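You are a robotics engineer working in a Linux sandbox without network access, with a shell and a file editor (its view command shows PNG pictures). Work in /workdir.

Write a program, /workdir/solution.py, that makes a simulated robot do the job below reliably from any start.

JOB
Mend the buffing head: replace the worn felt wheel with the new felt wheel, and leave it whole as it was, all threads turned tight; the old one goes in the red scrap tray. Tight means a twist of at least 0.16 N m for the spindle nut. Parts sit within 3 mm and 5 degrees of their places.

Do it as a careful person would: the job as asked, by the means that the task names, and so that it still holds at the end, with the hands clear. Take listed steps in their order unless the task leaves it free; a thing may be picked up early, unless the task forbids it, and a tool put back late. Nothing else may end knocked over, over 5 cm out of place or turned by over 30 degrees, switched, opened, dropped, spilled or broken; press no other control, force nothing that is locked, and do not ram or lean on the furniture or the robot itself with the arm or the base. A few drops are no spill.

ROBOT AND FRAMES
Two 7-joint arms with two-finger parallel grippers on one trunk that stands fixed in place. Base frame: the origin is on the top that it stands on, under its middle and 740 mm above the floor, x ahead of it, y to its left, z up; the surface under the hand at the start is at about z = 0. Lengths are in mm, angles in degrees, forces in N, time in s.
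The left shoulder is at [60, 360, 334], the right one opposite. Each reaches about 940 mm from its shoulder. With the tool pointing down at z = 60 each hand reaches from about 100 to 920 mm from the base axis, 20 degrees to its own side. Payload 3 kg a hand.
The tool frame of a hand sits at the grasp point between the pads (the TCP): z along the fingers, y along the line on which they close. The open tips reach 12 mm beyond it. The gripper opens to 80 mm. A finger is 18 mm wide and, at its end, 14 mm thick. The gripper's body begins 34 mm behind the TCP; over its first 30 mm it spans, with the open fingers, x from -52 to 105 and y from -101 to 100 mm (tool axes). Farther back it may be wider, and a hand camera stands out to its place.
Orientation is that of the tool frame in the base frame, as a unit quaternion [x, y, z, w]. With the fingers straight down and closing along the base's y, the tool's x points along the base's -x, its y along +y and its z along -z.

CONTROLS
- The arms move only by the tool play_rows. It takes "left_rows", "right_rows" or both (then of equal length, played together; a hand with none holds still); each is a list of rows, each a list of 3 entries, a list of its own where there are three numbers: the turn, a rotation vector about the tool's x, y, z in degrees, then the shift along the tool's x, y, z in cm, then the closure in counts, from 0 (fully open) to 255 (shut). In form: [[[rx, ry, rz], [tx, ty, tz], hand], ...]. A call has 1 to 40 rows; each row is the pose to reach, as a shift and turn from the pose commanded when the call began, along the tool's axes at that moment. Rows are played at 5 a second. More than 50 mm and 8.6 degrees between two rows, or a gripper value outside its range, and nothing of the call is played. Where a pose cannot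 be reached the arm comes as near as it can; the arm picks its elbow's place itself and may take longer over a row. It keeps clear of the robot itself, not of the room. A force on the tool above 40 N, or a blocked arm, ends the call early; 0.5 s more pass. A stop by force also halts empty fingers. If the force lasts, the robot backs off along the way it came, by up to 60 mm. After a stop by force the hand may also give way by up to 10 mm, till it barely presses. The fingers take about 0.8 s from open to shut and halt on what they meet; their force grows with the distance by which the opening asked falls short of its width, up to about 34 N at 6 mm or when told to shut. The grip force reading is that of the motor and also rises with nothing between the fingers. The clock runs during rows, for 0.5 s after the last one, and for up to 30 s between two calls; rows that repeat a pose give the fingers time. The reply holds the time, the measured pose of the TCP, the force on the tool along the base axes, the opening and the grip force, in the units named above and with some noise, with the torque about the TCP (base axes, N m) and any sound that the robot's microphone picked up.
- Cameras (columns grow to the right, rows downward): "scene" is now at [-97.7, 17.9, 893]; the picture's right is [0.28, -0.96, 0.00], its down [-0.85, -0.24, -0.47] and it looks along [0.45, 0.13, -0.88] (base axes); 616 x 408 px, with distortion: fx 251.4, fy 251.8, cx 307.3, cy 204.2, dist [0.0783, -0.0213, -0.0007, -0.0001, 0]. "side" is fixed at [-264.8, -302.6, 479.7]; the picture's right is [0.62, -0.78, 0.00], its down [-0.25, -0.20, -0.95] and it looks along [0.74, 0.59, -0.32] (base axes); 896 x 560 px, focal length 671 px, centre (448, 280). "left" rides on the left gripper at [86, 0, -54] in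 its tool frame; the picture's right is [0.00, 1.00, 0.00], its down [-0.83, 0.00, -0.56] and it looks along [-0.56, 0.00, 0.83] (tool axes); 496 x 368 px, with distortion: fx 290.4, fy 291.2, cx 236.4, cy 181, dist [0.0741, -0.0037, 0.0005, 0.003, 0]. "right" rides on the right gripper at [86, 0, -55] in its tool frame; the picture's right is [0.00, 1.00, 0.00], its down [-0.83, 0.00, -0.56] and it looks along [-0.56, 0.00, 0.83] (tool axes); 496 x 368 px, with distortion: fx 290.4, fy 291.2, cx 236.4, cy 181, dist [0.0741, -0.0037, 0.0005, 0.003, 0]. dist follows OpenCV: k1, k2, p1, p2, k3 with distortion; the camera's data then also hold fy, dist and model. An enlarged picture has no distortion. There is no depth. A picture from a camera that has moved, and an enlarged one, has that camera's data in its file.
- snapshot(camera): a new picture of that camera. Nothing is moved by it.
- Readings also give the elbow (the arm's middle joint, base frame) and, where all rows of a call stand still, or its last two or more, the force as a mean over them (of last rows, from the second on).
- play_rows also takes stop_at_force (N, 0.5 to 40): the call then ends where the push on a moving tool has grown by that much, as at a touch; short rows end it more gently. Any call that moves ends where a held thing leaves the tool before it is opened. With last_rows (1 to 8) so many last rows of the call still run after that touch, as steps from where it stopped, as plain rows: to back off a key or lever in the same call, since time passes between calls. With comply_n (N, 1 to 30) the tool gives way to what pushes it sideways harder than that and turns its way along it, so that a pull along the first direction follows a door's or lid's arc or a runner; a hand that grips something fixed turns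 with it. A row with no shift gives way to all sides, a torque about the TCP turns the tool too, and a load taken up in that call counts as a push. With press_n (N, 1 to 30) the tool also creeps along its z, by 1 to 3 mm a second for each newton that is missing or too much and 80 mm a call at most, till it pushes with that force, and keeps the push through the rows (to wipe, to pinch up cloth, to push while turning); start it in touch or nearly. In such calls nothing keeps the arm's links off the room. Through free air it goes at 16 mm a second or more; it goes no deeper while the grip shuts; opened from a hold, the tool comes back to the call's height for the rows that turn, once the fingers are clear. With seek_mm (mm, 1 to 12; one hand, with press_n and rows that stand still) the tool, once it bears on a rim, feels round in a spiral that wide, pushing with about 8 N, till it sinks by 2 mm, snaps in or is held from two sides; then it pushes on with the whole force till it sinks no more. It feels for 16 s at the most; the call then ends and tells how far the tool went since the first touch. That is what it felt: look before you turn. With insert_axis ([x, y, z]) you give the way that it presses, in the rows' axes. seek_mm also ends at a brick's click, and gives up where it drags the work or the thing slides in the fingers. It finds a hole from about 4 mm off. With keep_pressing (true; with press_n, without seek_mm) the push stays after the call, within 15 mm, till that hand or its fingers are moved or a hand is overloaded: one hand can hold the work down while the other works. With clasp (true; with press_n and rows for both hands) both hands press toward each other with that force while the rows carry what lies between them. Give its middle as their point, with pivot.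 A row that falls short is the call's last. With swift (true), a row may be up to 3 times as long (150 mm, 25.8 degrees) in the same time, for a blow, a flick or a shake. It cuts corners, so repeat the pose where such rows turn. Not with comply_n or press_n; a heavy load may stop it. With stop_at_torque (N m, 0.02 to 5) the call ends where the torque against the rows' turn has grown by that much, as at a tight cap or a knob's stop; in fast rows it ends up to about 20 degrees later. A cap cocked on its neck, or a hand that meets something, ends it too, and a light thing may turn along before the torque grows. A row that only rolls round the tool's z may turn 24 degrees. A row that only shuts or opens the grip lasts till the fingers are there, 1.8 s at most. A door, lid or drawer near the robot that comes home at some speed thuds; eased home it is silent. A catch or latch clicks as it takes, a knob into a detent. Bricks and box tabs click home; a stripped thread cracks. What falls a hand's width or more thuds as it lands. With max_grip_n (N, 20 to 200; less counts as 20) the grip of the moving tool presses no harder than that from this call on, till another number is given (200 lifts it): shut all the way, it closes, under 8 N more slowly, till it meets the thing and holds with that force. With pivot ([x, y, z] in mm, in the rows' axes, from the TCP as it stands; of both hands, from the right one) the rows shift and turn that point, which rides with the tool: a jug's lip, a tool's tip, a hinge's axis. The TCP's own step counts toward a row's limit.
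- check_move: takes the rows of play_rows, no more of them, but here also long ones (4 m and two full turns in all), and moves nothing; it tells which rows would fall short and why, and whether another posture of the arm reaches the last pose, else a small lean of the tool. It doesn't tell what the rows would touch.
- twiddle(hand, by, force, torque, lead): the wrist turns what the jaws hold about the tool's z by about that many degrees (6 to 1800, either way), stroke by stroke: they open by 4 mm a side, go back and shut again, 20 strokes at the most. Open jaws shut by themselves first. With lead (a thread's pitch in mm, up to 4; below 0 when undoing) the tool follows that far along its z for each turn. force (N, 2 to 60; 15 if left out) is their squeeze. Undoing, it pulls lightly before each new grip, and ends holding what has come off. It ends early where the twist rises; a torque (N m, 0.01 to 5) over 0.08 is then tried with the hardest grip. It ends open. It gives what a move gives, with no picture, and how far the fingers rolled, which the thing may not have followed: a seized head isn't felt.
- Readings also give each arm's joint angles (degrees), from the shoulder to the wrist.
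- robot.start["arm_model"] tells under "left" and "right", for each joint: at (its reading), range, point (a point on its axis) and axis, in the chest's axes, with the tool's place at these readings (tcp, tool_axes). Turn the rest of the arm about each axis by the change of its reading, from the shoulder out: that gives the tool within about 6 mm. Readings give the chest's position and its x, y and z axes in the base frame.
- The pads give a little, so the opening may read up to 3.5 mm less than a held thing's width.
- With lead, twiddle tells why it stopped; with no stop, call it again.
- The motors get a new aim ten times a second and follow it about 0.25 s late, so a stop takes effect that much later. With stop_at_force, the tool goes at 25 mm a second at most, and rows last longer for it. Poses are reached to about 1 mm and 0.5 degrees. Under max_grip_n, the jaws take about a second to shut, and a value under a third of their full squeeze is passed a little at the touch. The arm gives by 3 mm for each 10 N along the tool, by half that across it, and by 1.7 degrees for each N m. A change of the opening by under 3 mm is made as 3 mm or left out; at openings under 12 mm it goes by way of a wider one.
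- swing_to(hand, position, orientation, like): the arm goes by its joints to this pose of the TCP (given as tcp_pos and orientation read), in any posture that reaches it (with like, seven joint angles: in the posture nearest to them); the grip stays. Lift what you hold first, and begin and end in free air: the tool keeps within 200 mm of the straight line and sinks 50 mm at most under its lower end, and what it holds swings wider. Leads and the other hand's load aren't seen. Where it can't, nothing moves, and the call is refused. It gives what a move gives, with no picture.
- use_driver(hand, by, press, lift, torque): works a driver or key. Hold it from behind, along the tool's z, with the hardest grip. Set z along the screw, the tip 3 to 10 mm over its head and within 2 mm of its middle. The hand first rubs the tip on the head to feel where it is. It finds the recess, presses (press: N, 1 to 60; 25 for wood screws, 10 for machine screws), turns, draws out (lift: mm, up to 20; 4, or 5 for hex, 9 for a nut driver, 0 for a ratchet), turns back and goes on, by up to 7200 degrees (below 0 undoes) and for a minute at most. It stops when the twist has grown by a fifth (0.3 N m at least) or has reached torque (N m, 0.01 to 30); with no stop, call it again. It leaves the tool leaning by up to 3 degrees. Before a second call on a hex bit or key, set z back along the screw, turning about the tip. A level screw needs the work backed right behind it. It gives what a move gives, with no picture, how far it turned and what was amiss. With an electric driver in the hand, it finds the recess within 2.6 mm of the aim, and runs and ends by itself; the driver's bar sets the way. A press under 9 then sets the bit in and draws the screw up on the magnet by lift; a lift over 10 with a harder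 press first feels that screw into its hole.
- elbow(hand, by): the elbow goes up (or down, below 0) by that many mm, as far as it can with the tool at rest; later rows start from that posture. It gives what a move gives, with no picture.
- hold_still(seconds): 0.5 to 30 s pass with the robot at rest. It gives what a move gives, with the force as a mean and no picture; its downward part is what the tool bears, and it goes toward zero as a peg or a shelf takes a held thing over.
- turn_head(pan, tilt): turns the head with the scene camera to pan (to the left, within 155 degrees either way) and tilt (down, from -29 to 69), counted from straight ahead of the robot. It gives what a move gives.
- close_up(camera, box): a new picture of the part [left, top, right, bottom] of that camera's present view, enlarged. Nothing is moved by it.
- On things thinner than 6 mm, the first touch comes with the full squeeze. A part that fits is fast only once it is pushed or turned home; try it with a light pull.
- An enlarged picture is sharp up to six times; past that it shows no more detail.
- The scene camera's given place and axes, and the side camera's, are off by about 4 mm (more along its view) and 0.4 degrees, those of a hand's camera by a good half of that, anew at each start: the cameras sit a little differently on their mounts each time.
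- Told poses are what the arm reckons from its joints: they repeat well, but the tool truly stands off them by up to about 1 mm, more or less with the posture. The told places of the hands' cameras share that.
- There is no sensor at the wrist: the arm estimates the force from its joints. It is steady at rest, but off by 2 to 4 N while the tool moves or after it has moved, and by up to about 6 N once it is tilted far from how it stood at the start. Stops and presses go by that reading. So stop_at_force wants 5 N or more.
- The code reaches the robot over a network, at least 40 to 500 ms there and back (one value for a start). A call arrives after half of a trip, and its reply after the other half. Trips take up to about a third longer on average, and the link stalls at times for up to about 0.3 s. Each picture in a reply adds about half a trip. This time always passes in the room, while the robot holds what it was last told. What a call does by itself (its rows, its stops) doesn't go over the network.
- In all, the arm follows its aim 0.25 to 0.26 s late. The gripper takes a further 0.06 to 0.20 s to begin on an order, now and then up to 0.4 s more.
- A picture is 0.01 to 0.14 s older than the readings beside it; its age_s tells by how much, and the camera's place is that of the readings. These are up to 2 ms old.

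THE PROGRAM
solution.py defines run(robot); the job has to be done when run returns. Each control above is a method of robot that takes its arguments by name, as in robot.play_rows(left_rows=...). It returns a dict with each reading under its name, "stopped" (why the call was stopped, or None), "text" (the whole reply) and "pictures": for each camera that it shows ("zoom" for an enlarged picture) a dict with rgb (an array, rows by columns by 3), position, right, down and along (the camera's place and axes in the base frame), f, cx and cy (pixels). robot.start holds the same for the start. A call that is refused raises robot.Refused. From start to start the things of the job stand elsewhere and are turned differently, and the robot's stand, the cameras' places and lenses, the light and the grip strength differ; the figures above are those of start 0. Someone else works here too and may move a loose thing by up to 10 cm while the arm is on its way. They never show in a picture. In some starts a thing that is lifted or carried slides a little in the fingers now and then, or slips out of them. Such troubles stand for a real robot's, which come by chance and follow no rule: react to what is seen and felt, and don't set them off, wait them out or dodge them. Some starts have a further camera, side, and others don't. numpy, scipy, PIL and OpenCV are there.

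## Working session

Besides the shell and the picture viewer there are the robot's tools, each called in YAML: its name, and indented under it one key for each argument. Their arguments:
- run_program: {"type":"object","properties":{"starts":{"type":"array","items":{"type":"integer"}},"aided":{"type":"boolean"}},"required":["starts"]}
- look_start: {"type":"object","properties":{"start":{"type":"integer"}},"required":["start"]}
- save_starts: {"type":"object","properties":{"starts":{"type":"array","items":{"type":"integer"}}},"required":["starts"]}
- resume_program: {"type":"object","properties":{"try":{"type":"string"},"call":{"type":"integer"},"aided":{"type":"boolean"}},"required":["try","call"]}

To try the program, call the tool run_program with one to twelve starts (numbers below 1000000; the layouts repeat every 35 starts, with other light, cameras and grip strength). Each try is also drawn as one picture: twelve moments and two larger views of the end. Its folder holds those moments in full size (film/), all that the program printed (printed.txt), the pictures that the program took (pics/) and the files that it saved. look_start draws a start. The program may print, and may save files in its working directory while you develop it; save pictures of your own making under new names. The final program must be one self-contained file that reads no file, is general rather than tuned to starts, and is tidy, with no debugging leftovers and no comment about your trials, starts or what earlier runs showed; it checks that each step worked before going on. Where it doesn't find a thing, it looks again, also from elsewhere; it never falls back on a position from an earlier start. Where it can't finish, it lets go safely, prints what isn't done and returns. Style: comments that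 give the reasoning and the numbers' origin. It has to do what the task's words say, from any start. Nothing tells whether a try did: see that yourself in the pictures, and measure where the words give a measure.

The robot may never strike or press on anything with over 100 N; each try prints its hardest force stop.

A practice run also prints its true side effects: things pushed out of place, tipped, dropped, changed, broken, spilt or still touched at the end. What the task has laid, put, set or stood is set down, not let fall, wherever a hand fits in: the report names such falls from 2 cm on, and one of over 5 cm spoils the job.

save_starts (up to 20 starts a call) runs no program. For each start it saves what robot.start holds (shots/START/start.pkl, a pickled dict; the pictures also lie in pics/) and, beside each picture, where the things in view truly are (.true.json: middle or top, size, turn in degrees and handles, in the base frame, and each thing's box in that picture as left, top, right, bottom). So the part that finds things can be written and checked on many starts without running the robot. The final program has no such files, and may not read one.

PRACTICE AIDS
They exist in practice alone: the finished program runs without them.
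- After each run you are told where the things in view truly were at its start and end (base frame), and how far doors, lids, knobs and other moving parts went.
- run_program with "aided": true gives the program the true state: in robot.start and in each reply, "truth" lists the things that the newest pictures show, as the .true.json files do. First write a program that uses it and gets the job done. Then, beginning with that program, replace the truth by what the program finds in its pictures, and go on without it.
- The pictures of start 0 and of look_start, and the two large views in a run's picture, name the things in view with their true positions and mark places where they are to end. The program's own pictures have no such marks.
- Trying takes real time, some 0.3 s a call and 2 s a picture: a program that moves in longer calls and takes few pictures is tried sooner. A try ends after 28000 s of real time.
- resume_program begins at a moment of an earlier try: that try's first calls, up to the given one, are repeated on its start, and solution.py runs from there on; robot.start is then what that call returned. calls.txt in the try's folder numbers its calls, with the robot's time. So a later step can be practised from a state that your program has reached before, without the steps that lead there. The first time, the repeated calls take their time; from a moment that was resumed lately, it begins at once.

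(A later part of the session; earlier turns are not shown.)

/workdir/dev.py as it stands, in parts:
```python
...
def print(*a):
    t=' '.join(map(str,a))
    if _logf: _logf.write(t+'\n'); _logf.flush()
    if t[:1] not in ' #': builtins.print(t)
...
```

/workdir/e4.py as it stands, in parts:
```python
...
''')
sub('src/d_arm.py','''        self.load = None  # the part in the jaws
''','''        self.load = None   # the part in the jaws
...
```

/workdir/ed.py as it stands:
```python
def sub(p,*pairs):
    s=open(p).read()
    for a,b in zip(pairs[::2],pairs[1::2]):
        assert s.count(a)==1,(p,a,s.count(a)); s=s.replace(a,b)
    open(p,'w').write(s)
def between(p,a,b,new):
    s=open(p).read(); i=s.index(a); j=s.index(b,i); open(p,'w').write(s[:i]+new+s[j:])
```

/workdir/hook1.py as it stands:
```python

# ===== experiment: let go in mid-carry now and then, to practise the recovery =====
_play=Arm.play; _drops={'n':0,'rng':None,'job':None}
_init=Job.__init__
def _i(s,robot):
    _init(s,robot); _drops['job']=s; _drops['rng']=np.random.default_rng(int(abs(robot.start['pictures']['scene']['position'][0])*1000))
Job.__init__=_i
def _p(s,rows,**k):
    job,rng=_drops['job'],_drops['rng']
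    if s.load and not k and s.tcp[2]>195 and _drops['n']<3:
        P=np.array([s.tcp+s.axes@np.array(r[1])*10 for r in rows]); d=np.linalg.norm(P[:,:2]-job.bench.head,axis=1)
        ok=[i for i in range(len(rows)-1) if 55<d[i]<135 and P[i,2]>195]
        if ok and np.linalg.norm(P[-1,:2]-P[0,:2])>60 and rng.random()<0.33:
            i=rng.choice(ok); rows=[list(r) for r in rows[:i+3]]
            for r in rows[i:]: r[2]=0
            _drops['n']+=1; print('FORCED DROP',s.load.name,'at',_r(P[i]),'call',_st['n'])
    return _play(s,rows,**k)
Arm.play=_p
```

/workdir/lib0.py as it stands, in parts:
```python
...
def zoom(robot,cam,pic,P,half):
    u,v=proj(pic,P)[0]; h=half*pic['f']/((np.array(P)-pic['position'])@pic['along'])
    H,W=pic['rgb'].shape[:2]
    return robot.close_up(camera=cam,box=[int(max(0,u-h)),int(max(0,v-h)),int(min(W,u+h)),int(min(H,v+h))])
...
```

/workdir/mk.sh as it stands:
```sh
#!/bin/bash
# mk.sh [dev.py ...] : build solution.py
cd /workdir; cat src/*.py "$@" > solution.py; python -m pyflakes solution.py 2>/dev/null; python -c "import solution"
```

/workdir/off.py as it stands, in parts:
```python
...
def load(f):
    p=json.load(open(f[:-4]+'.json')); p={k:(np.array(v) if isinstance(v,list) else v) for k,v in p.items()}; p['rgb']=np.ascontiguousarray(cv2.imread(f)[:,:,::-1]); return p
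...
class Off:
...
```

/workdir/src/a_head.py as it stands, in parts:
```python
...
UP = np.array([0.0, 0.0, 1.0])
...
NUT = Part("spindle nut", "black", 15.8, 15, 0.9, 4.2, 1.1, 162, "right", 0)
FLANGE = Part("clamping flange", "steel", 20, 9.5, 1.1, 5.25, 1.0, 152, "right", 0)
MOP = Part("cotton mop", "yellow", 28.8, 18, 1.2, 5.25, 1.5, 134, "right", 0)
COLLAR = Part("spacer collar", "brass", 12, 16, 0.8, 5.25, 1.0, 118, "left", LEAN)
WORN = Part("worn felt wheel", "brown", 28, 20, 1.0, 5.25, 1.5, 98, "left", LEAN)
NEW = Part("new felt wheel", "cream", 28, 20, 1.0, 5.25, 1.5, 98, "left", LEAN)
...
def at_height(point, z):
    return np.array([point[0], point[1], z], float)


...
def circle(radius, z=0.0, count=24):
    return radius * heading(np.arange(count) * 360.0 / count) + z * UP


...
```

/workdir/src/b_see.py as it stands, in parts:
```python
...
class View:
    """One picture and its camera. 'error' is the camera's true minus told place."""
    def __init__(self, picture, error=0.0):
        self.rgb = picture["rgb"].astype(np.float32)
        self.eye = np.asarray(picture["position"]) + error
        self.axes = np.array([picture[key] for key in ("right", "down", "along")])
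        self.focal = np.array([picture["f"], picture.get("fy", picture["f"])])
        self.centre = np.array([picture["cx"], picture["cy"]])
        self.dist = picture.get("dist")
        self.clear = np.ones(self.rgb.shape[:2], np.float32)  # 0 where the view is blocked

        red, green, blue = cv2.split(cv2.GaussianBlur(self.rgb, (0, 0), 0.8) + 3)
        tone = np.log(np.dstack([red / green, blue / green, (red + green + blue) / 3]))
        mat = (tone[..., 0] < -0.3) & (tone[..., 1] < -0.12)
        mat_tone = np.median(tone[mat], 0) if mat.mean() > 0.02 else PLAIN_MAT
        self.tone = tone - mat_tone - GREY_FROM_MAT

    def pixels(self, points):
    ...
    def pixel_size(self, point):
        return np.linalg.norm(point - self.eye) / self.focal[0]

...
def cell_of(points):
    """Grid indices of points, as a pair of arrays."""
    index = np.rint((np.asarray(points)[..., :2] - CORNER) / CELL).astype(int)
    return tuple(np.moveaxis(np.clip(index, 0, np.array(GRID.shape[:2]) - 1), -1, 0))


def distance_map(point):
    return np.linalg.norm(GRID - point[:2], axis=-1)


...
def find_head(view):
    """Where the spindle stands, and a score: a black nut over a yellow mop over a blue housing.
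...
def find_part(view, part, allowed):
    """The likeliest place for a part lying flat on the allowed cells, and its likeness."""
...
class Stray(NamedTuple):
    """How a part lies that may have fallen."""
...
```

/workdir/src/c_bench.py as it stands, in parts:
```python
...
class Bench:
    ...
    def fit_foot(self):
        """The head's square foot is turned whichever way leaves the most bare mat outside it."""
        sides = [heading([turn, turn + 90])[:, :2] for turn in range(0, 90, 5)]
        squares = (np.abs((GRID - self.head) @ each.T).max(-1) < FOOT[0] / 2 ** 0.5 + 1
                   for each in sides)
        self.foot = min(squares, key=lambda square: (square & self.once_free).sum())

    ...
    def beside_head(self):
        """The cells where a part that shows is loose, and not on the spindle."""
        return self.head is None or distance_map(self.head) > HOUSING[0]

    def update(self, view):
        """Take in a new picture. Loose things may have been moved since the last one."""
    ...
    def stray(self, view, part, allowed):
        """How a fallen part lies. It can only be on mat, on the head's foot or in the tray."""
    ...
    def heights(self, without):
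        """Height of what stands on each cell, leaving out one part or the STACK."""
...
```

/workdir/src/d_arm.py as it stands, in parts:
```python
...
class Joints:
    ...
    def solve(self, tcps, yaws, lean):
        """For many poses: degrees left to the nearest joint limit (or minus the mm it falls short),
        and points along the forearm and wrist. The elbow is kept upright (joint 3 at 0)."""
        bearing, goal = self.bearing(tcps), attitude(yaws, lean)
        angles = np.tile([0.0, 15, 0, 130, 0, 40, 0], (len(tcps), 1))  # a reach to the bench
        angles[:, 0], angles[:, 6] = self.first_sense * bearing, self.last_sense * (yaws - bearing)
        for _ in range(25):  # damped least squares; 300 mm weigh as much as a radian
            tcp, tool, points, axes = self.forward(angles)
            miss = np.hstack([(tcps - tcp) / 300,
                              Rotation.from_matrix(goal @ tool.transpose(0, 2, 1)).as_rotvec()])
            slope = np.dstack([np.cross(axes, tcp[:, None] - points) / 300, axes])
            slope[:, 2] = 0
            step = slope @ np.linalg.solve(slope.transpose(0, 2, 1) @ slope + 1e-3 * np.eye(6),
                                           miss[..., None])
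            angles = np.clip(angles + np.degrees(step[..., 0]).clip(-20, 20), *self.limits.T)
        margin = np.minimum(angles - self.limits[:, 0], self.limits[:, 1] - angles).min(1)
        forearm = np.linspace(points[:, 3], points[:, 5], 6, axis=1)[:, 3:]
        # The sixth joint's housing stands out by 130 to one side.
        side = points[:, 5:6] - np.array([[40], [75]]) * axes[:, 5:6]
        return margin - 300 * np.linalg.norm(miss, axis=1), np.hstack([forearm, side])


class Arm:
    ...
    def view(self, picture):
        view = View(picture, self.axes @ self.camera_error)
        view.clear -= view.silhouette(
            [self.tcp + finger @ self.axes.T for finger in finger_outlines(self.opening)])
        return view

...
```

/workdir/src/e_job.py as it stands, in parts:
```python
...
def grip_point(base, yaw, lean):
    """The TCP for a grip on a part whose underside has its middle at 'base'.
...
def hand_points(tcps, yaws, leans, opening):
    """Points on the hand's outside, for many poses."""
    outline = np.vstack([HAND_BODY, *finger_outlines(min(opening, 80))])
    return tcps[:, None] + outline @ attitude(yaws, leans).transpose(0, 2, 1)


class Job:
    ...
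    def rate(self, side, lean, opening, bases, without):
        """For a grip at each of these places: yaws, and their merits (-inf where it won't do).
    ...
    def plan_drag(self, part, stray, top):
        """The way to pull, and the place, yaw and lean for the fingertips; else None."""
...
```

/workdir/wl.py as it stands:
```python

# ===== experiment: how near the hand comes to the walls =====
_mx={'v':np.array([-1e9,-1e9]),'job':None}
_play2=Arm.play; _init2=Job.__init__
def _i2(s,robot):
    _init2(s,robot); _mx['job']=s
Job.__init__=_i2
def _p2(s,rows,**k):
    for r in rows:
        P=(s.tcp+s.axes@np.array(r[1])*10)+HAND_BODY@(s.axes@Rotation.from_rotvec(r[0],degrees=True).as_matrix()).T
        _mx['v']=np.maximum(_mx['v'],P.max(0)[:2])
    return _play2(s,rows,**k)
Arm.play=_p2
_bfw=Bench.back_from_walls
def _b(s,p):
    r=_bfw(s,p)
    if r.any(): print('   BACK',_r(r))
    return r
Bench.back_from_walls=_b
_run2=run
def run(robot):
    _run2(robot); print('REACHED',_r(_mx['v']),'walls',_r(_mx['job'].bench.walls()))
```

```bash
cd /workdir && python - <<'E'
from ed import *
sub('src/d_arm.py','''        return margin - 300 * np.linalg.norm(miss, axis=1), np.hstack([forearm, side])
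''','''        return (margin - 300 * np.linalg.norm(miss, axis=1),
                np.hstack([forearm, side, points[:, 6:]]))
''')
E
./mk.sh; cat > t31.py <<'E'
from t14 import *
HEADS={17:[265.,260],21:[365.,260],30:[365.,260]}
def mk(run,upto,loose):
    n=int(run.split('start')[1]); st=pickle.load(open(f'shots/{n%35}/start.pkl','rb'))
    class R: start=st
    job=Job(R); b=job.bench; b.loose={p:None for p in loose}; b.head=np.array(HEADS.get(n%35,[365.,210]))
    b.update(View(load(run+'/pics/000_scene.png'))); o=Off(run,n%35)
    fs=[os.path.basename(f)[:-4] for f in sorted(glob.glob(run+'/pics/*.png')) if 'side' not in f and 'zoom' not in f and '/000_' not in f]
    fs=[f for f in fs if int(f[:3])<=upto]
    for name in fs[:3]+fs[3:][-3:]: b.update(o.view(name,name[4:],80)[1])
    b.fit_foot(); return job,o
if __name__=='__main__':
  for run,name,P,xy in (('runs/031_start70192','071_zoom',FLANGE,[241,164]),('runs/031_start70192','070_left',FLANGE,[241,164]),('runs/031_start70157','288_zoom',COLLAR,[222,108]),('runs/031_start70157','287_right',COLLAR,[222,108]),('runs/031_start70157','189_zoom',COLLAR,[220,178])):
    job,o=mk(run,int(name[:3]),[NEW,P]); v=View(load(f'{run}/pics/{name}.png'))
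    s=job.bench.stray(v,P,distance_map(np.array(xy))<45 if 'zoom' in name else 1); print(name,P.name,round(s.match,2),s.middle.round(),s.axis.round(1),s.free,job.bench.loose[P])
  job,o=mk('runs/031_start70056',218,[NEW,NUT,MOP,FLANGE,COLLAR,WORN]); job.use=lambda s:None; job.route=lambda *a:[0]
  for a in job.arms.values(): a.reaches=lambda r:True
  p=np.array([391.8,344.3,10])
  for k in range(4):
    job.bench.loose[WORN]=at_height(p,0)
    print([ (s,l) for l in (0,20,38,-20) for s in job.arms if job.rate(s,l,76,at_height(p,0)[None],WORN)[1].max()>-np.inf])
    plan=job.plan_drag(WORN,Stray(1,p,UP,False),20); print(p,plan)
    if not plan: break
    p=p+40*plan[0]
  sc=[]
  for s in sorted(os.listdir('shots'),key=int):
    st=pickle.load(open(f'shots/{s}/start.pkl','rb')); xy,c=find_head(View(st['pictures']['scene'])); sc.append((round(c,2),round(np.linalg.norm(xy-HEADS.get(int(s)%35,[365.,210])))))
  print(sorted(sc)[:12])
E
python t31.py
```

```text
071_zoom clamping flange 1.0 [243. 161.   5.] [0. 0. 1.] True [241.3 165.4   0. ]
070_left clamping flange 0.82 [240. 157.   5.] [0. 0. 1.] False [241.3 165.4   0. ]
288_zoom spacer collar 1.02 [224. 109.   8.] [0. 0. 1.] True [222.16666667 111.           0.        ]
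287_right spacer collar 0.75 [224. 109.  13.] [ 0.3 -0.4  0.9] False [222.16666667 111.           0.        ]
189_zoom spacer collar 0.81 [220. 176.   8.] [0. 0. 1.] False None
[]
[391.8 344.3  10. ] None
[(np.float32(0.14), 12), (np.float32(0.16), 7), (np.float32(0.16), 8), (np.float32(0.17), 11), (np.float32(0.18), 6), (np.float32(0.19), 4), (np.float32(0.19), 7), (np.float32(0.2), 13), (np.float32(0.2), 14), (np.float32(0.2), 19), (np.float32(0.21), 8), (np.float32(0.21), 11)]
```

```bash
cd /workdir && cat > t32.py <<'E'
from t31 import *
job,o=mk('runs/031_start70056',218,[NEW,NUT,MOP,FLANGE,COLLAR,WORN]); b=job.bench
p=np.array([391.8,344.3,0]); b.loose[WORN]=p
h=b.heights(WORN); im=cv2.applyColorMap((h*255/270).astype(np.uint8),cv2.COLORMAP_JET)[150:330,280:480]
cv2.circle(im,(cell_of(p)[1]-280,cell_of(p)[0]-150),14,(255,255,255))
cv2.imwrite('v/a.png',cv2.resize(im[::-1,::-1],None,fx=3,fy=3,interpolation=cv2.INTER_NEAREST))
room=b.room(WORN,20); offs=np.vstack([0*UP,circle(.6,count=8)]); starts=p+20*UP+28*offs
for lean in (0,20,40,55,-20):
    yaws=np.arange(-180,180,15.); T=grip_point(starts[:,None],yaws[None]+np.zeros((9,1)),lean); g=room(hand_points(T.reshape(-1,3),np.tile(yaws,9),lean,0)).reshape(9,-1)
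    i=np.unravel_index(g.argmax(),g.shape); print(lean,g.max().round(1),offs[i[0]].round(1),yaws[i[1]],[(s,job.rate(s,lean,0,starts,WORN)[1].max().round()) for s in job.arms])
E
python t32.py
```

```text
0 0.0 [0. 0. 0.] -180.0 [('left', np.float64(-inf)), ('right', np.float64(-inf))]
20 3.8 [-0.6  0.   0. ] 120.0 [('left', np.float64(-inf)), ('right', np.float64(-inf))]
40 5.7 [0. 0. 0.] 120.0 [('left', np.float64(-inf)), ('right', np.float64(-inf))]
55 0.0 [0. 0. 0.] -180.0 [('left', np.float64(-inf)), ('right', np.float64(-inf))]
-20 3.8 [-0.6  0.   0. ] -60.0 [('left', np.float64(-inf)), ('right', np.float64(-inf))]
```

View /workdir/v/a.png

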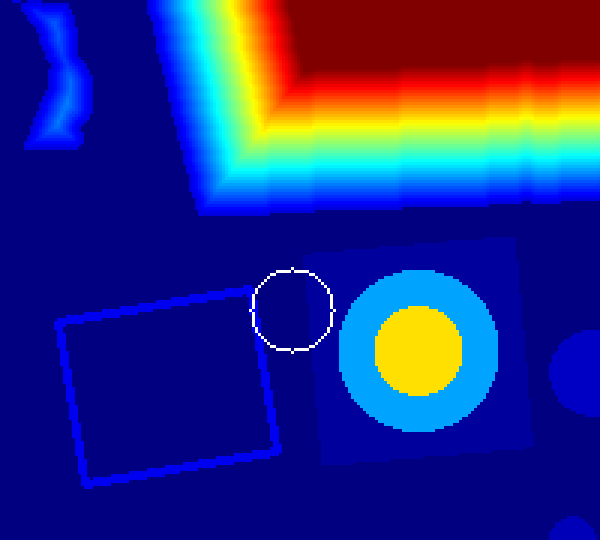

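```bash
cd /workdir && python t16.py > v/t16.txt; grep -v ' OK ' v/t16.txt; wc -l v/t16.txt
cat > t33.py <<'E'
# false positives for the collar / flange while they are still on the spindle
from t31 import *
def one(run):
    job,o=mk(run,20,[NEW]); out=[]
    fs=[os.path.basename(f)[:-4] for f in sorted(glob.glob(run+'/pics/*.png')) if 'side' not in f and 'zoom' not in f and '/000_' not in f][:7]
    for name in fs[:3]+fs[5:]:
        v=o.view(name,name[4:],80)[1]
        xy,m=find_part(v,COLLAR,job.bench.beside_head()); s=job.bench.stray(v,COLLAR,1)
        out.append((round(float(s.match),2),s.middle.round().tolist(),round(float(m),2),xy.round().tolist(),run,name))
    return out
R=sum(Pool(2).map(one,sorted(glob.glob('runs/02[178]_*'))),[])
print(len(R)); R.sort(key=lambda r:-r[0])
for r in R[:8]: print(r)
R.sort(key=lambda r:-r[2]); print()
for r in R[:5]: print(r)
E
python t33.py
```

```text
572 spindl STUCK [[60, 100]]
644 spacer STUCK [[52, -87]]
644 spacer STUCK [[43, 84]]
789 spacer STUCK [[45, 55]]
789 spacer STUCK [[-63, 17]]
864 spindl long [[0, 108], ([0, 148], 20, 1), ([-20, 113], 20, 1), ([0, 148], 20, 1), ([-20, 113], 20, 1), ([0, 148], 20, 1), ([-20, 113], 20, 1)]
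900 spacer STUCK [[27, 68]]
936 spacer STUCK [[52, -87]]
84 v/t16.txt
180
(0.68, [245.0, -296.0, 12.0], 0.47, [282.0, -223.0], 'runs/028_start62466', '009_right')
(0.65, [247.0, -329.0, 12.0], 0.32, [282.0, -296.0], 'runs/027_start46925', '010_right')
(0.63, [246.0, -328.0, 12.0], 0.55, [247.0, -329.0], 'runs/027_start40435', '009_right')
(0.62, [469.0, 564.0, 12.0], 0.46, [540.0, 344.0], 'runs/021_start35278', '004_left')
(0.62, [270.0, 404.0, 12.0], 0.45, [268.0, 397.0], 'runs/021_start35278', '048_right')
(0.62, [495.0, 253.0, 12.0], 0.43, [489.0, 246.0], 'runs/028_start53380', '046_right')
(0.62, [468.0, -66.0, 12.0], 0.46, [285.0, -225.0], 'runs/028_start59870', '009_right')
(0.61, [480.0, 78.0, 12.0], 0.48, [117.0, 334.0], 'runs/021_start21017', '004_left')

(0.46, [57.0, 267.0, 13.0], 0.67, [504.0, 205.0], 'runs/028_start52082', '051_right')
(0.56, [458.0, 441.0, 13.0], 0.66, [496.0, 115.0], 'runs/021_start30077', '050_right')
(0.56, [315.0, 22.0, 12.0], 0.66, [443.0, 83.0], 'runs/028_start57274', '051_right')
(0.49, [496.0, 119.0, 13.0], 0.66, [496.0, 116.0], 'runs/021_start30077', '045_right')
(0.46, [57.0, 268.0, 13.0], 0.66, [508.0, 128.0], 'runs/028_start52082', '046_right')
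```

```bash
cd /workdir && cat > t34.py <<'E'
from t31 import *
def one(run):
    job,o=mk(run,20,[NEW]); out=[]
    for f in sorted(glob.glob(run+'/pics/*zoom.png')):
        p=load(f)
        if p['position'][2]<380: continue
        v=View(p); c=p['position']-p['along']*p['position'][2]/p['along'][2]
        s=job.bench.stray(v,COLLAR,distance_map(c)<60)
        out.append((round(float(s.match),2),s.middle.round().tolist(),s.axis.round(1).tolist(),f))
    return out
R=sum(Pool(2).map(one,sorted(glob.glob('runs/031_*')+glob.glob('runs/01[789]_*'))),[])
R.sort(key=lambda r:-r[0]); print(len(R)); pickle.dump(R,open('v/t34.pkl','wb'))
M=[r for r in R if .55<r[0]<.86]
for r in M[:24]: print(r)
ims=[]
for r in M[:24]:
    v=View(load(r[3])); u,w=v.pixels(np.array(r[1])).astype(int); im=cv2.imread(r[3]); cv2.circle(im,(int(u),int(w)),int(14/v.pixel_size(np.array(r[1]))),(255,0,255),2)
    im=cv2.resize(im,(220,220)); cv2.putText(im,str(r[0]),(4,18),0,.6,(0,255,255),2); ims.append(im)
ims+=[0*ims[0]]*(-len(ims)%6); cv2.imwrite('v/a.png',np.vstack([np.hstack(ims[i:i+6]) for i in range(0,len(ims),6)]))
E
python t34.py | cut -c1-110
```

```text
229
(0.85, [220.0, 177.0, 8.0], [0.0, 0.0, 1.0], 'runs/031_start70157/pics/239_zoom.png')
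(0.84, [220.0, 177.0, 8.0], [0.0, 0.0, 1.0], 'runs/031_start70157/pics/143_zoom.png')
(0.84, [220.0, 179.0, 8.0], [0.0, 0.0, 1.0], 'runs/031_start70157/pics/214_zoom.png')
(0.81, [220.0, 176.0, 8.0], [0.0, 0.0, 1.0], 'runs/031_start70157/pics/189_zoom.png')
(0.61, [335.0, 203.0, 12.0], [0.7, 0.7, 0.0], 'runs/031_start70122/pics/210_zoom.png')
(0.6, [336.0, 205.0, 12.0], [0.9, 0.5, 0.0], 'runs/031_start70122/pics/122_zoom.png')
(0.59, [484.0, -66.0, 12.0], [0.9, 0.5, 0.0], 'runs/019_start716/pics/185_zoom.png')
(0.58, [340.0, 198.0, 12.0], [0.9, 0.5, 0.0], 'runs/031_start70122/pics/225_zoom.png')
(0.58, [339.0, 199.0, 12.0], [0.7, 0.7, 0.0], 'runs/031_start70122/pics/272_zoom.png')
(0.57, [337.0, 53.0, 13.0], [-0.3, -0.4, 0.9], 'runs/019_start716/pics/070_zoom.png')
(0.57, [484.0, -66.0, 12.0], [0.9, 0.5, 0.0], 'runs/019_start716/pics/167_zoom.png')
(0.57, [279.0, 107.0, 13.0], [-0.5, 0.0, 0.9], 'runs/031_start70122/pics/057_zoom.png')
(0.56, [450.0, -33.0, 12.0], [-0.9, 0.5, 0.0], 'runs/019_start716/pics/149_zoom.png')
(0.56, [517.0, 74.0, 12.0], [-0.3, 1.0, 0.0], 'runs/019_start864/pics/083_zoom.png')
```

View /workdir/v/a.png

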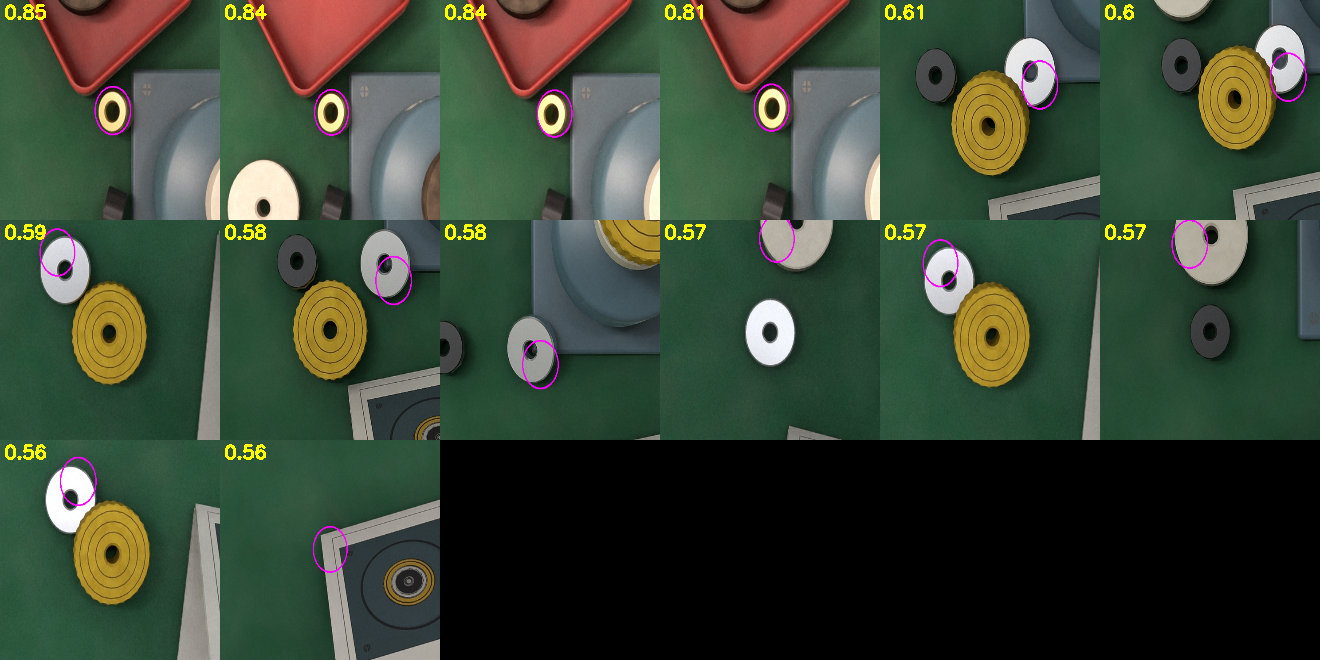

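```bash
cd /workdir && ./mk.sh dev.py hook1.py wl.py
```

```text
(no output)
```

run_program:
  starts: [70157,70192,70079,70106,70143,70180,70262,70298]
  aided: true

```text
start 70157: the program ran to its end; ended at 906 s after 306 calls; force stops 0; side effects: none; picture: runs/033_start70157/film.png
truly, at the start (base frame, mm): new felt wheel middle [276.0, 122.0, 10.0], turned 137.0 degrees; spacer collar middle [265.0, 260.0, 126.0], turned -90.0 degrees; cotton mop middle [265.0, 260.0, 143.0], turned -90.0 degrees; clamping flange middle [265.0, 260.0, 157.0], turned -90.0 degrees; spindle nut middle [265.0, 260.0, 169.0], turned -90.0 degrees; worn felt wheel middle [265.0, 260.0, 108.0], turned -90.0 degrees; red scrap tray top [131.0, 160.0, 4.0], turned 34.0 degrees; buffing head leaflet middle [467.0, 383.0, 133.0], turned -81.0 degrees; brown sunglass front middle [329.0, -215.0, 24.0], turned -90.0 degrees
truly, at the end (base frame, mm): 
FORCED DROP spindle nut at [305.7, 197.2, 214.9] call 35
spindle nut: it has left the jaws; trying again
clamping flange: it has left the jaws; trying again
FORCED DROP spacer collar at [230.1, 163.3, 214.9] call 93
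spacer collar: it has left the jaws; trying again
FORCED DROP spacer collar at [242.5, 178.1, 214.9] call 189
spacer collar: it has left the jaws; trying again
The new wheel is on, the nut is tight and the worn wheel lies in the tray.
END t=906 calls=306
REACHED [600.3, 602.0] walls [619.0, 733.0]

start 70192: the program ran to its end; ended at 870 s after 305 calls; force stops 0; side effects: none; picture: runs/033_start70192/film.png
truly, at the start (base frame, mm): new felt wheel middle [276.0, 122.0, 10.0], turned 137.0 degrees; spacer collar middle [265.0, 260.0, 126.0], turned -90.0 degrees; cotton mop middle [265.0, 260.0, 143.0], turned -90.0 degrees; clamping flange middle [265.0, 260.0, 157.0], turned -90.0 degrees; spindle nut middle [265.0, 260.0, 169.0], turned -90.0 degrees; worn felt wheel middle [265.0, 260.0, 108.0], turned -90.0 degrees; red scrap tray top [131.0, 160.0, 4.0], turned 34.0 degrees; buffing head leaflet middle [467.0, 383.0, 133.0], turned -81.0 degrees
truly, at the end (base frame, mm): new felt wheel middle [265.0, 260.0, 108.0], turned 147.0 degrees; spacer collar middle [265.0, 260.0, 126.0], turned -116.0 degrees; cotton mop middle [265.0, 260.0, 143.0], turned -91.0 degrees; clamping flange middle [265.0, 260.0, 157.0], turned -180.0 degrees; spindle nut middle [265.0, 260.0, 169.0], turned 136.0 degrees; worn felt wheel middle [104.0, 139.0, 14.0], turned -129.0 degrees; red scrap tray top [102.0, 151.0, 4.0], turned 25.0 degrees; buffing head leaflet middle [467.0, 383.0, 133.0], turned -81.0 degrees; sunglasses leaflet middle [529.0, -430.0, 133.0], turned -90.0 degrees; lens rest middle [255.0, -630.0, 12.0], turned -90.0 degrees; black right-hand plug-in temple middle [336.0, -788.0, 79.0], turned -90.0 degrees
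FORCED DROP clamping flange at [236.1, 184.5, 215.5] call 51
clamping flange: it has left the jaws; trying again
FORCED DROP spacer collar at [227.2, 196.8, 214.9] call 86
spacer collar: it has left the jaws; trying again
FORCED DROP spindle nut at [329.4, 159.4, 215.0] call 235
spindle nut: it has left the jaws; trying again
The new wheel is on, the nut is tight and the worn wheel lies in the tray.
END t=870 calls=305
REACHED [600.3, 594.1] walls [619.0, 733.0]

start 70079: the program ran to its end; ended at 904 s after 307 calls; force stops 0; side effects: none; picture: runs/033_start70079/film.png
truly, at the start (base frame, mm): new felt wheel middle [353.0, 55.0, 10.0], turned 128.0 degrees; spacer collar middle [365.0, 210.0, 126.0], turned -90.0 degrees; cotton mop middle [365.0, 210.0, 143.0], turned -90.0 degrees; clamping flange middle [365.0, 210.0, 157.0], turned -90.0 degrees; spindle nut middle [365.0, 210.0, 169.0], turned -90.0 degrees; worn felt wheel middle [365.0, 210.0, 108.0], turned -90.0 degrees; red scrap tray top [392.0, 453.0, 4.0], turned -74.0 degrees; buffing head leaflet middle [585.0, 113.0, 133.0], turned -88.0 degrees; red scrap tray middle [392.0, 453.0, 15.0], turned -74.0 degrees
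truly, at the end (base frame, mm): new felt wheel middle [365.0, 210.0, 108.0], turned 147.0 degrees; spacer collar middle [365.0, 210.0, 126.0], turned -121.0 degrees; cotton mop middle [365.0, 210.0, 143.0], turned -76.0 degrees; clamping flange middle [365.0, 210.0, 157.0], turned -90.0 degrees; spindle nut middle [365.0, 210.0, 169.0], turned 154.0 degrees; worn felt wheel middle [392.0, 453.0, 14.0], turned -10.0 degrees; red scrap tray top [392.0, 453.0, 4.0], turned -74.0 degrees; sunglasses leaflet middle [629.0, -480.0, 133.0], turned -90.0 degrees; red scrap tray middle [392.0, 453.0, 15.0], turned -74.0 degrees; lens rest middle [355.0, -680.0, 12.0], turned -90.0 degrees; black sunglass front middle [355.0, -265.0, 24.0], turned -90.0 degrees; brown sunglass front middle [429.0, -265.0, 24.0], turned -90.0 degrees
FORCED DROP worn felt wheel at [408.7, 310.6, 215.1] call 101
worn felt wheel: it has left the jaws; trying again
FORCED DROP worn felt wheel at [380.0, 335.2, 215.1] call 137
worn felt wheel: it has left the jaws; trying again
The new wheel is on, the nut is tight and the worn wheel lies in the tray.
END t=904 calls=307
REACHED [686.4, 599.5] walls [725.0, 715.0]

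start 70106: the program ran to its end; ended at 1088 s after 344 calls; force stops 0; side effects: none; picture: runs/033_start70106/film.png
truly, at the start (base frame, mm): new felt wheel middle [273.0, 8.0, 10.0], turned 54.0 degrees; spacer collar middle [365.0, 210.0, 126.0], turned -90.0 degrees; cotton mop middle [365.0, 210.0, 143.0], turned -90.0 degrees; clamping flange middle [365.0, 210.0, 157.0], turned -90.0 degrees; spindle nut middle [365.0, 210.0, 169.0], turned -90.0 degrees; worn felt wheel middle [365.0, 210.0, 108.0], turned -90.0 degrees; red scrap tray top [221.0, 274.0, 4.0], turned -104.0 degrees; buffing head leaflet middle [582.0, 107.0, 133.0], turned -95.0 degrees
truly, at the end (base frame, mm): new felt wheel middle [365.0, 210.0, 108.0], turned 87.0 degrees; spacer collar middle [365.0, 210.0, 126.0], turned -90.0 degrees; cotton mop middle [365.0, 210.0, 143.0], turned -91.0 degrees; clamping flange middle [365.0, 210.0, 157.0], turned 55.0 degrees; spindle nut middle [365.0, 210.0, 169.0], turned -62.0 degrees; worn felt wheel middle [232.0, 273.0, 14.0], turned 45.0 degrees; red scrap tray top [221.0, 275.0, 4.0], turned -104.0 degrees; sunglasses leaflet middle [629.0, -480.0, 133.0], turned -90.0 degrees; lens rest middle [355.0, -680.0, 12.0], turned -90.0 degrees; black sunglass front middle [355.0, -265.0, 24.0], turned -90.0 degrees; brown sunglass front middle [429.0, -265.0, 24.0], turned -90.0 degrees
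FORCED DROP spindle nut at [303.0, 174.2, 214.9] call 35
spindle nut: it has left the jaws; trying again
FORCED DROP worn felt wheel at [371.8, 152.2, 215.1] call 150
worn felt wheel: it has left the jaws; trying again
FORCED DROP clamping flange at [379.3, 129.4, 214.9] call 256
clamping flange: it has left the jaws; trying again
The new wheel is on, the nut is tight and the worn wheel lies in the tray.
END t=1088 calls=344
REACHED [621.2, 612.0] walls [727.0, 719.0]

start 70143: the program ran to its end; ended at 1031 s after 354 calls; force stops 0; side effects: none; picture: runs/033_start70143/film.png
truly, at the start (base frame, mm): new felt wheel middle [221.0, 169.0, 10.0], turned 82.0 degrees; spacer collar middle [365.0, 210.0, 126.0], turned -90.0 degrees; cotton mop middle [365.0, 210.0, 143.0], turned -90.0 degrees; clamping flange middle [365.0, 210.0, 157.0], turned -90.0 degrees; spindle nut middle [365.0, 210.0, 169.0], turned -90.0 degrees; worn felt wheel middle [365.0, 210.0, 108.0], turned -90.0 degrees; red scrap tray top [357.0, 416.0, 4.0], turned -66.0 degrees; buffing head leaflet middle [597.0, 219.0, 133.0], turned -94.0 degrees; red scrap tray middle [357.0, 416.0, 15.0], turned -66.0 degrees
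truly, at the end (base frame, mm): new felt wheel middle [365.0, 210.0, 108.0], turned 144.0 degrees; spacer collar middle [365.0, 210.0, 126.0], turned 0.0 degrees; cotton mop middle [365.0, 210.0, 143.0], turned 43.0 degrees; clamping flange middle [365.0, 210.0, 157.0], turned -89.0 degrees; spindle nut middle [365.0, 210.0, 169.0], turned -130.0 degrees; worn felt wheel middle [367.0, 418.0, 14.0], turned -55.0 degrees; red scrap tray top [357.0, 416.0, 4.0], turned -66.0 degrees; sunglasses leaflet middle [629.0, -480.0, 133.0], turned -90.0 degrees; red scrap tray middle [357.0, 416.0, 15.0], turned -66.0 degrees; lens rest middle [355.0, -680.0, 12.0], turned -90.0 degrees; black sunglass front middle [355.0, -265.0, 24.0], turned -90.0 degrees; brown sunglass front middle [429.0, -265.0, 24.0], turned -90.0 degrees
FORCED DROP spindle nut at [370.2, 96.4, 215.1] call 34
spindle nut: it has left the jaws; trying again
FORCED DROP cotton mop at [366.8, 138.9, 214.9] call 121
cotton mop: it has left the jaws; trying again
FORCED DROP spacer collar at [422.4, 107.5, 254.9] call 169
spacer collar: it has left the jaws; trying again
The new wheel is on, the nut is tight and the worn wheel lies in the tray.
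END t=1031 calls=354
REACHED [672.9, 594.4] walls [733.0, 713.0]

start 70180: the program ran to its end; ended at 1741 s after 727 calls; force stops 3, the hardest at 40 N; side effects: none; picture: runs/033_start70180/film.png
truly, at the start (base frame, mm): new felt wheel middle [431.0, 18.0, 10.0], turned -96.0 degrees; spacer collar middle [365.0, 210.0, 126.0], turned -90.0 degrees; cotton mop middle [365.0, 210.0, 143.0], turned -90.0 degrees; clamping flange middle [365.0, 210.0, 157.0], turned -90.0 degrees; spindle nut middle [365.0, 210.0, 169.0], turned -90.0 degrees; worn felt wheel middle [365.0, 210.0, 108.0], turned -90.0 degrees; red scrap tray top [334.0, 413.0, 4.0], turned -69.0 degrees; buffing head leaflet middle [621.0, 139.0, 133.0], turned -92.0 degrees; red scrap tray middle [334.0, 413.0, 15.0], turned -69.0 degrees
truly, at the end (base frame, mm): new felt wheel middle [365.0, 210.0, 108.0], turned 11.0 degrees; spacer collar middle [364.0, 318.0, 12.0], turned -100.0 degrees; cotton mop middle [221.0, 100.0, 9.0], turned 88.0 degrees; clamping flange middle [300.0, 36.0, 5.0], turned -93.0 degrees; spindle nut middle [229.0, 156.0, 8.0], turned 152.0 degrees; worn felt wheel middle [345.0, 416.0, 14.0], turned -53.0 degrees; red scrap tray top [334.0, 413.0, 4.0], turned -69.0 degrees; red scrap tray middle [334.0, 413.0, 15.0], turned -69.0 degrees; buffing head leaflet middle [621.0, 139.0, 133.0], turned -92.0 degrees; display cradle middle [85.0, 115.0, 11.0], turned -85.0 degrees
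FORCED DROP cotton mop at [272.7, 110.4, 215.0] call 67
cotton mop: it has left the jaws; trying again
FORCED DROP spacer collar at [400.9, 309.3, 215.3] call 140
spacer collar: it has left the jaws; trying again
spacer collar: the jaws shut to 16 mm, which isn't its width; trying again
spacer collar: the hand didn't get where it was sent; trying again
spacer collar: the hand didn't get where it was sent; trying again
spacer collar: the hand didn't get where it was sent; trying again
spacer collar: the hand didn't get where it was sent; trying again
Stopped at the spacer collar: too many attempts failed.
Not done: fit the spacer collar; fit the cotton mop; fit the clamping flange; fit the spindle nut; check on the worn felt wheel.
The right hand isn't clear: the hand didn't get where it was sent
END t=1741 calls=727
REACHED [660.0, 593.9] walls [717.0, 707.0]

start 70262: the program ran to its end; ended at 843 s after 293 calls; force stops 0; side effects: none; picture: runs/033_start70262/film.png
truly, at the start (base frame, mm): new felt wheel middle [276.0, 122.0, 10.0], turned 137.0 degrees; spacer collar middle [265.0, 260.0, 126.0], turned -90.0 degrees; cotton mop middle [265.0, 260.0, 143.0], turned -90.0 degrees; clamping flange middle [265.0, 260.0, 157.0], turned -90.0 degrees; spindle nut middle [265.0, 260.0, 169.0], turned -90.0 degrees; worn felt wheel middle [265.0, 260.0, 108.0], turned -90.0 degrees; red scrap tray top [131.0, 160.0, 4.0], turned 34.0 degrees; buffing head leaflet middle [467.0, 383.0, 133.0], turned -81.0 degrees
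truly, at the end (base frame, mm): new felt wheel middle [265.0, 260.0, 108.0], turned 173.0 degrees; spacer collar middle [265.0, 260.0, 126.0], turned -89.0 degrees; cotton mop middle [265.0, 260.0, 143.0], turned -93.0 degrees; clamping flange middle [265.0, 260.0, 157.0], turned -153.0 degrees; spindle nut middle [265.0, 260.0, 169.0], turned 177.0 degrees; worn felt wheel middle [138.0, 152.0, 14.0], turned 54.0 degrees; red scrap tray top [131.0, 160.0, 4.0], turned 34.0 degrees; buffing head leaflet middle [467.0, 383.0, 133.0], turned -81.0 degrees; sunglasses leaflet middle [529.0, -430.0, 133.0], turned -90.0 degrees; lens rest middle [255.0, -630.0, 12.0], turned -90.0 degrees; black right-hand plug-in temple middle [336.0, -788.0, 79.0], turned -90.0 degrees
spindle nut: it has left the jaws; trying again
worn felt wheel: it has left the jaws; trying again
The new wheel is on, the nut is tight and the worn wheel lies in the tray.
END t=843 calls=293
REACHED [620.4, 593.6] walls [619.0, 733.0]

start 70298: the program ran to its end; ended at 841 s after 296 calls; force stops 0; side effects: none; picture: runs/033_start70298/film.png
truly, at the start (base frame, mm): new felt wheel middle [270.0, 72.0, 10.0], turned 11.0 degrees; spacer collar middle [365.0, 210.0, 126.0], turned -90.0 degrees; cotton mop middle [365.0, 210.0, 143.0], turned -90.0 degrees; clamping flange middle [365.0, 210.0, 157.0], turned -90.0 degrees; spindle nut middle [365.0, 210.0, 169.0], turned -90.0 degrees; worn felt wheel middle [365.0, 210.0, 108.0], turned -90.0 degrees; red scrap tray top [350.0, 425.0, 4.0], turned -118.0 degrees; buffing head leaflet middle [615.0, 108.0, 133.0], turned -90.0 degrees
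truly, at the end (base frame, mm): new felt wheel middle [365.0, 210.0, 108.0], turned 99.0 degrees; spacer collar middle [365.0, 210.0, 126.0], turned 128.0 degrees; cotton mop middle [365.0, 210.0, 143.0], turned -90.0 degrees; clamping flange middle [365.0, 210.0, 157.0], turned -6.0 degrees; spindle nut middle [365.0, 210.0, 169.0], turned -143.0 degrees; worn felt wheel middle [360.0, 420.0, 14.0], turned -82.0 degrees; red scrap tray top [350.0, 425.0, 4.0], turned -118.0 degrees; sunglasses leaflet middle [629.0, -480.0, 133.0], turned -90.0 degrees; red scrap tray middle [350.0, 425.0, 15.0], turned -118.0 degrees; lens rest middle [355.0, -680.0, 12.0], turned -90.0 degrees; black sunglass front middle [355.0, -265.0, 24.0], turned -90.0 degrees; brown sunglass front middle [429.0, -265.0, 24.0], turned -90.0 degrees
FORCED DROP spindle nut at [384.3, 117.0, 214.8] call 35
spindle nut: it has left the jaws; trying again
FORCED DROP clamping flange at [366.8, 134.9, 215.3] call 52
clamping flange: it has left the jaws; trying again
FORCED DROP spacer collar at [313.4, 153.8, 214.9] call 87
spacer collar: it has left the jaws; trying again
The new wheel is on, the nut is tight and the worn wheel lies in the tray.
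END t=840 calls=296
REACHED [624.8, 612.9] walls [713.0, 711.0]
```

```bash
cd /workdir && L=runs/033_start70180/log.txt; awk '/FORCED DROP spacer/{f=1} f' $L | grep -E 'STRAY|regrip|drag|choose.*-> \[|again|grip w|blocked|reach|40|TEXT' | grep -vE ' move |look:|look_from|row 1$' | cut -c1-175 | awk 'NR<=48'
```

```text
FORCED DROP spacer collar at [400.9, 309.3, 215.3] call 140
      #141 TEXT heard: thud
spacer collar: it has left the jaws; trying again
   #148 STRAY collar 0.84 at [414.3, 317.9, 12.0] axis [-0.7, 0.7, 0.0] free True | truth ([412.0, 317.0, 12.0], 90)
   #151 STRAY collar 1.00 at [414.0, 316.0, 12.0] axis [-0.7, 0.7, 0.0] free True | truth ([412.0, 317.0, 12.0], 90)
#151 t=464 regrip ['collar', [1.0, [414.0, 316.0, 12.0], [-0.7, 0.7, 0.0], np.True_]]
#151 t=464 drag ['collar', [1.0, [414.0, 316.0, 12.0], [-0.7, 0.7, 0.0], np.True_]]
   #152 choose ['left', -20.0, 0] -> [[414.0, 316.0, 24.0], -82.1]
   #161 STRAY collar 0.84 at [295.4, 47.0, 12.9] axis [-0.3, -0.4, 0.9] free False | truth ([414.0, 317.0, 12.0], 90)
   #166 STRAY collar 0.53 at [293.9, 43.9, 12.0] axis [-0.5, 0.9, 0.0] free False | truth ([414.0, 317.0, 12.0], 90)
   #169 STRAY collar 0.88 at [416.5, 314.9, 12.0] axis [-0.7, 0.7, 0.0] free True | truth ([414.0, 317.0, 12.0], 90)
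   #172 STRAY collar 0.98 at [416.0, 317.0, 12.0] axis [-0.7, 0.7, 0.0] free True | truth ([414.0, 317.0, 12.0], 90)
#172 t=514 regrip ['collar', [0.98, [416.0, 317.0, 12.0], [-0.7, 0.7, 0.0], np.True_]]
#172 t=514 drag ['collar', [0.98, [416.0, 317.0, 12.0], [-0.7, 0.7, 0.0], np.True_]]
   #173 choose ['left', 20, 0] -> [[416.0, 317.0, 24.0], 23.1]
   #182 STRAY collar 0.91 at [415.7, 317.4, 12.0] axis [-0.7, 0.7, 0.0] free True | truth ([414.0, 317.0, 12.0], 90)
   #185 STRAY collar 1.00 at [416.0, 316.0, 12.0] axis [-0.7, 0.7, 0.0] free True | truth ([414.0, 317.0, 12.0], 90)
#185 t=543 regrip ['collar', [1.0, [416.0, 316.0, 12.0], [-0.7, 0.7, 0.0], np.True_]]
#185 t=543 drag ['collar', [1.0, [416.0, 316.0, 12.0], [-0.7, 0.7, 0.0], np.True_]]
   #186 choose ['left', -20.0, 0] -> [[416.0, 316.0, 24.0], -82.06]
   #195 STRAY collar 0.85 at [294.4, 47.0, 12.9] axis [-0.3, -0.4, 0.9] free False | truth ([415.0, 316.0, 12.0], 90)
   #199 STRAY collar 0.53 at [308.2, 41.9, 12.0] axis [0.7, 0.7, 0.0] free False | truth ([415.0, 316.0, 12.0], 90)
   #202 STRAY collar 0.91 at [416.5, 314.9, 12.0] axis [-0.7, 0.7, 0.0] free True | truth ([415.0, 316.0, 12.0], 90)
   #205 STRAY collar 1.00 at [416.7, 315.3, 12.0] axis [-0.7, 0.7, 0.0] free True | truth ([415.0, 316.0, 12.0], 90)
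#205 t=592 regrip ['collar', [1.0, [416.7, 315.3, 12.0], [-0.7, 0.7, 0.0], np.True_]]
#205 t=592 drag ['collar', [1.0, [416.7, 315.3, 12.0], [-0.7, 0.7, 0.0], np.True_]]
   #206 choose ['left', -20.0, 0] -> [[416.7, 315.3, 24.0], -82.15]
   #215 STRAY collar 0.84 at [295.9, 49.0, 12.9] axis [0.3, -0.4, 0.9] free False | truth ([416.0, 315.0, 12.0], 90)
   #219 STRAY collar 0.54 at [302.6, 45.3, 12.0] axis [0.3, 1.0, 0.0] free False | truth ([416.0, 315.0, 12.0], 90)
   #222 STRAY collar 0.91 at [417.2, 313.2, 12.0] axis [-0.7, 0.7, 0.0] free True | truth ([416.0, 315.0, 12.0], 90)
   #225 STRAY collar 1.00 at [417.3, 314.7, 12.0] axis [-0.7, 0.7, 0.0] free True | truth ([416.0, 315.0, 12.0], 90)
#225 t=643 regrip ['collar', [1.0, [417.3, 314.7, 12.0], [-0.7, 0.7, 0.0], np.True_]]
#225 t=643 drag ['collar', [1.0, [417.3, 314.7, 12.0], [-0.7, 0.7, 0.0], np.True_]]
   #226 choose ['left', -20.0, 0] -> [[417.3, 314.7, 24.0], -82.25]
   #235 STRAY collar 0.83 at [295.9, 49.1, 12.9] axis [0.3, -0.4, 0.9] free False | truth ([416.0, 315.0, 12.0], 90)
   #239 STRAY collar 0.54 at [301.6, 45.6, 12.0] axis [0.3, 1.0, 0.0] free False | truth ([416.0, 315.0, 12.0], 90)
   #243 STRAY collar 0.88 at [417.9, 313.2, 12.0] axis [-0.7, 0.7, 0.0] free True | truth ([416.0, 315.0, 12.0], 90)
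   #246 STRAY collar 1.00 at [418.0, 314.0, 12.0] axis [-0.7, 0.7, 0.0] free True | truth ([416.0, 315.0, 12.0], 90)
#246 t=695 regrip ['collar', [1.0, [418.0, 314.0, 12.0], [-0.7, 0.7, 0.0], np.True_]]
#246 t=695 drag ['collar', [1.0, [418.0, 314.0, 12.0], [-0.7, 0.7, 0.0], np.True_]]
   #247 choose ['left', -20.0, 0] -> [[418.0, 314.0, 24.0], -82.34]
   #256 STRAY collar 0.81 at [293.9, 47.2, 12.9] axis [-0.3, -0.4, 0.9] free False | truth ([417.0, 314.0, 12.0], 90)
   #259 STRAY collar 1.00 at [419.0, 313.0, 12.0] axis [-0.7, 0.7, 0.0] free True | truth ([417.0, 314.0, 12.0], 90)
   #260 STRAY collar 0.92 at [417.3, 312.7, 12.0] axis [-0.7, 0.7, 0.0] free False | truth ([417.0, 314.0, 12.0], 90)
   #263 STRAY collar 1.00 at [419.0, 313.0, 12.0] axis [-0.7, 0.7, 0.0] free True | truth ([417.0, 314.0, 12.0], 90)
#263 t=736 regrip ['collar', [1.0, [419.0, 313.0, 12.0], [-0.7, 0.7, 0.0], np.True_]]
#263 t=736 drag ['collar', [1.0, [419.0, 313.0, 12.0], [-0.7, 0.7, 0.0], np.True_]]
   #264 choose ['left', -20.0, 0] -> [[419.0, 313.0, 24.0], -82.47]
```

```bash
cd /workdir && L=runs/033_start70180/log.txt; n=$(grep -n "didn't get" $L | head -1 | cut -d: -f1); sed -n "$((n-14)),$((n+16))p" $L | grep -v 'look:' | cut -c1-215; echo; grep -E 'choose.* 0\] -> \[|look: tray' runs/033_start70192/log.txt | sed 's/ {.*//' | awk '{k=$4 $5; if($2=="choose"){print; p=1} else if(p){print; p=0}}' | cut -c1-100
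```

```text
   #695   r move [345.4, 321.8, 100.4] -> err [0.3, 0.8, 0.8] yaw 127.0 lean 20.0 F [-0.1, -0.1, 2.1] w 0.0  
      #696 STOP stopped in row 18 (right hand): the force on the tool changed by as much as was asked; the commanded pose now lies on the row's line, as far along as 
   #696   r move [345.4, 321.8, 31.4] -> err [-0.5, 1.2, 6.9] yaw 127.0 lean 19.9 F [1.0, -0.3, 1.3] w 0.0 SHORT 
   #697   r move [344.9, 323.0, 36.3] -> err [0.9, -0.6, 2.0] yaw 127.1 lean 19.7 F [1.2, 0.3, 5.4] w 0.0  [59, 69, 23, 54, -40, 75, -41]
   #698   r move [384.4, 312.0, 38.3] -> err [0.8, -0.8, -0.4] yaw 127.1 lean 20.1 F [0.3, 0.6, 6.1] w 0.0  
      #699 TEXT right hand out of reach, approached as far as the arm can: row 8 (row 8: the arm would meet the other arm; short by 14.0 mm and 0.0 degrees)
   #699   r move [385.2, 311.2, 215.0] -> err [-1.3, 0.2, -15.7] yaw 127.3 lean 20.0 F [-1.6, 2.0, 0.2] w 0.0 SHORT 
#700 t=1703 search ['collar']
   #701 STRAY collar 0.91 at [364.1, 318.8, 12.0] axis [1.0, 0.0, 0.0] free True | truth ([364.0, 318.0, 12.0], 90)
#701 t=1703 look_from ['left', [405.0, 318.0]]
      #702 TEXT right hand out of reach, approached as far as the arm can: row 1 (row 1: the arm would meet the other arm; short by 16.0 mm and 0.0 degrees)
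   #702   r move [383.8, 311.3, 215.0] -> err [0.0, 0.0, -15.7] yaw 127.3 lean 20.0 F [-1.6, 2.1, -0.2] w 79.6 SHORT [56, 56, 24, 53, -36, 87, -48]
   #703   r move [383.8, 311.3, 199.3] -> err [0.0, 0.0, 0.0] yaw 127.3 lean 20.0 F [-1.5, 2.2, -0.2] w 79.6  [56, 56, 24, 53, -36, 87, -48]
spacer collar: the hand didn't get where it was sent; trying again
#703 t=1708 free_hand ['collar']
      #705 TEXT right hand out of reach, approached as far as the arm can: row 1 (row 1: the arm would meet the other arm; short by 14.0 mm and 0.0 degrees)
   #705   r move [383.9, 311.2, 215.0] -> err [-0.2, 0.1, -13.4] yaw 127.2 lean 20.1 F [0.6, 1.5, 0.0] w 43.7 SHORT 
#706 t=1710 put_on ['collar']
#706 t=1710 fetch ['collar', 'left', 38.0]
#706 t=1710 search ['collar']
   #707 STRAY collar 0.95 at [364.4, 318.4, 12.0] axis [-1.0, 0.3, 0.0] free True | truth ([364.0, 318.0, 12.0], 90)
#707 t=1710 look_from ['left', [404.6, 317.8]]
      #708 TEXT right hand out of reach, approached as far as the arm can: row 1
      #709 TEXT right hand out of reach, approached as far as the arm can: row 1 (row 1: the arm would meet the other arm; short by 12.0 mm and 0.0 degrees)
   #709   r move [383.7, 311.3, 215.0] -> err [0.7, -0.1, -12.1] yaw 127.2 lean 20.1 F [0.2, 1.0, 0.7] w 43.7 SHORT [61, 54, 15, 54, -29, 85, -51]
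   #710   r move [384.2, 311.1, 201.7] -> err [-0.1, 0.1, -0.2] yaw 127.2 lean 20.1 F [0.1, 0.7, 0.4] w 43.7  [61, 55, 15, 54, -29, 85, -51]
spacer collar: the hand didn't get where it was sent; trying again
#710 t=1718 free_hand ['collar']

   #249 choose ['left', 20, 0] -> [[351.5, 165.6, 15.0], -93.72]
   #258 look: tray [[101.3, 149.3], 24.78]
```

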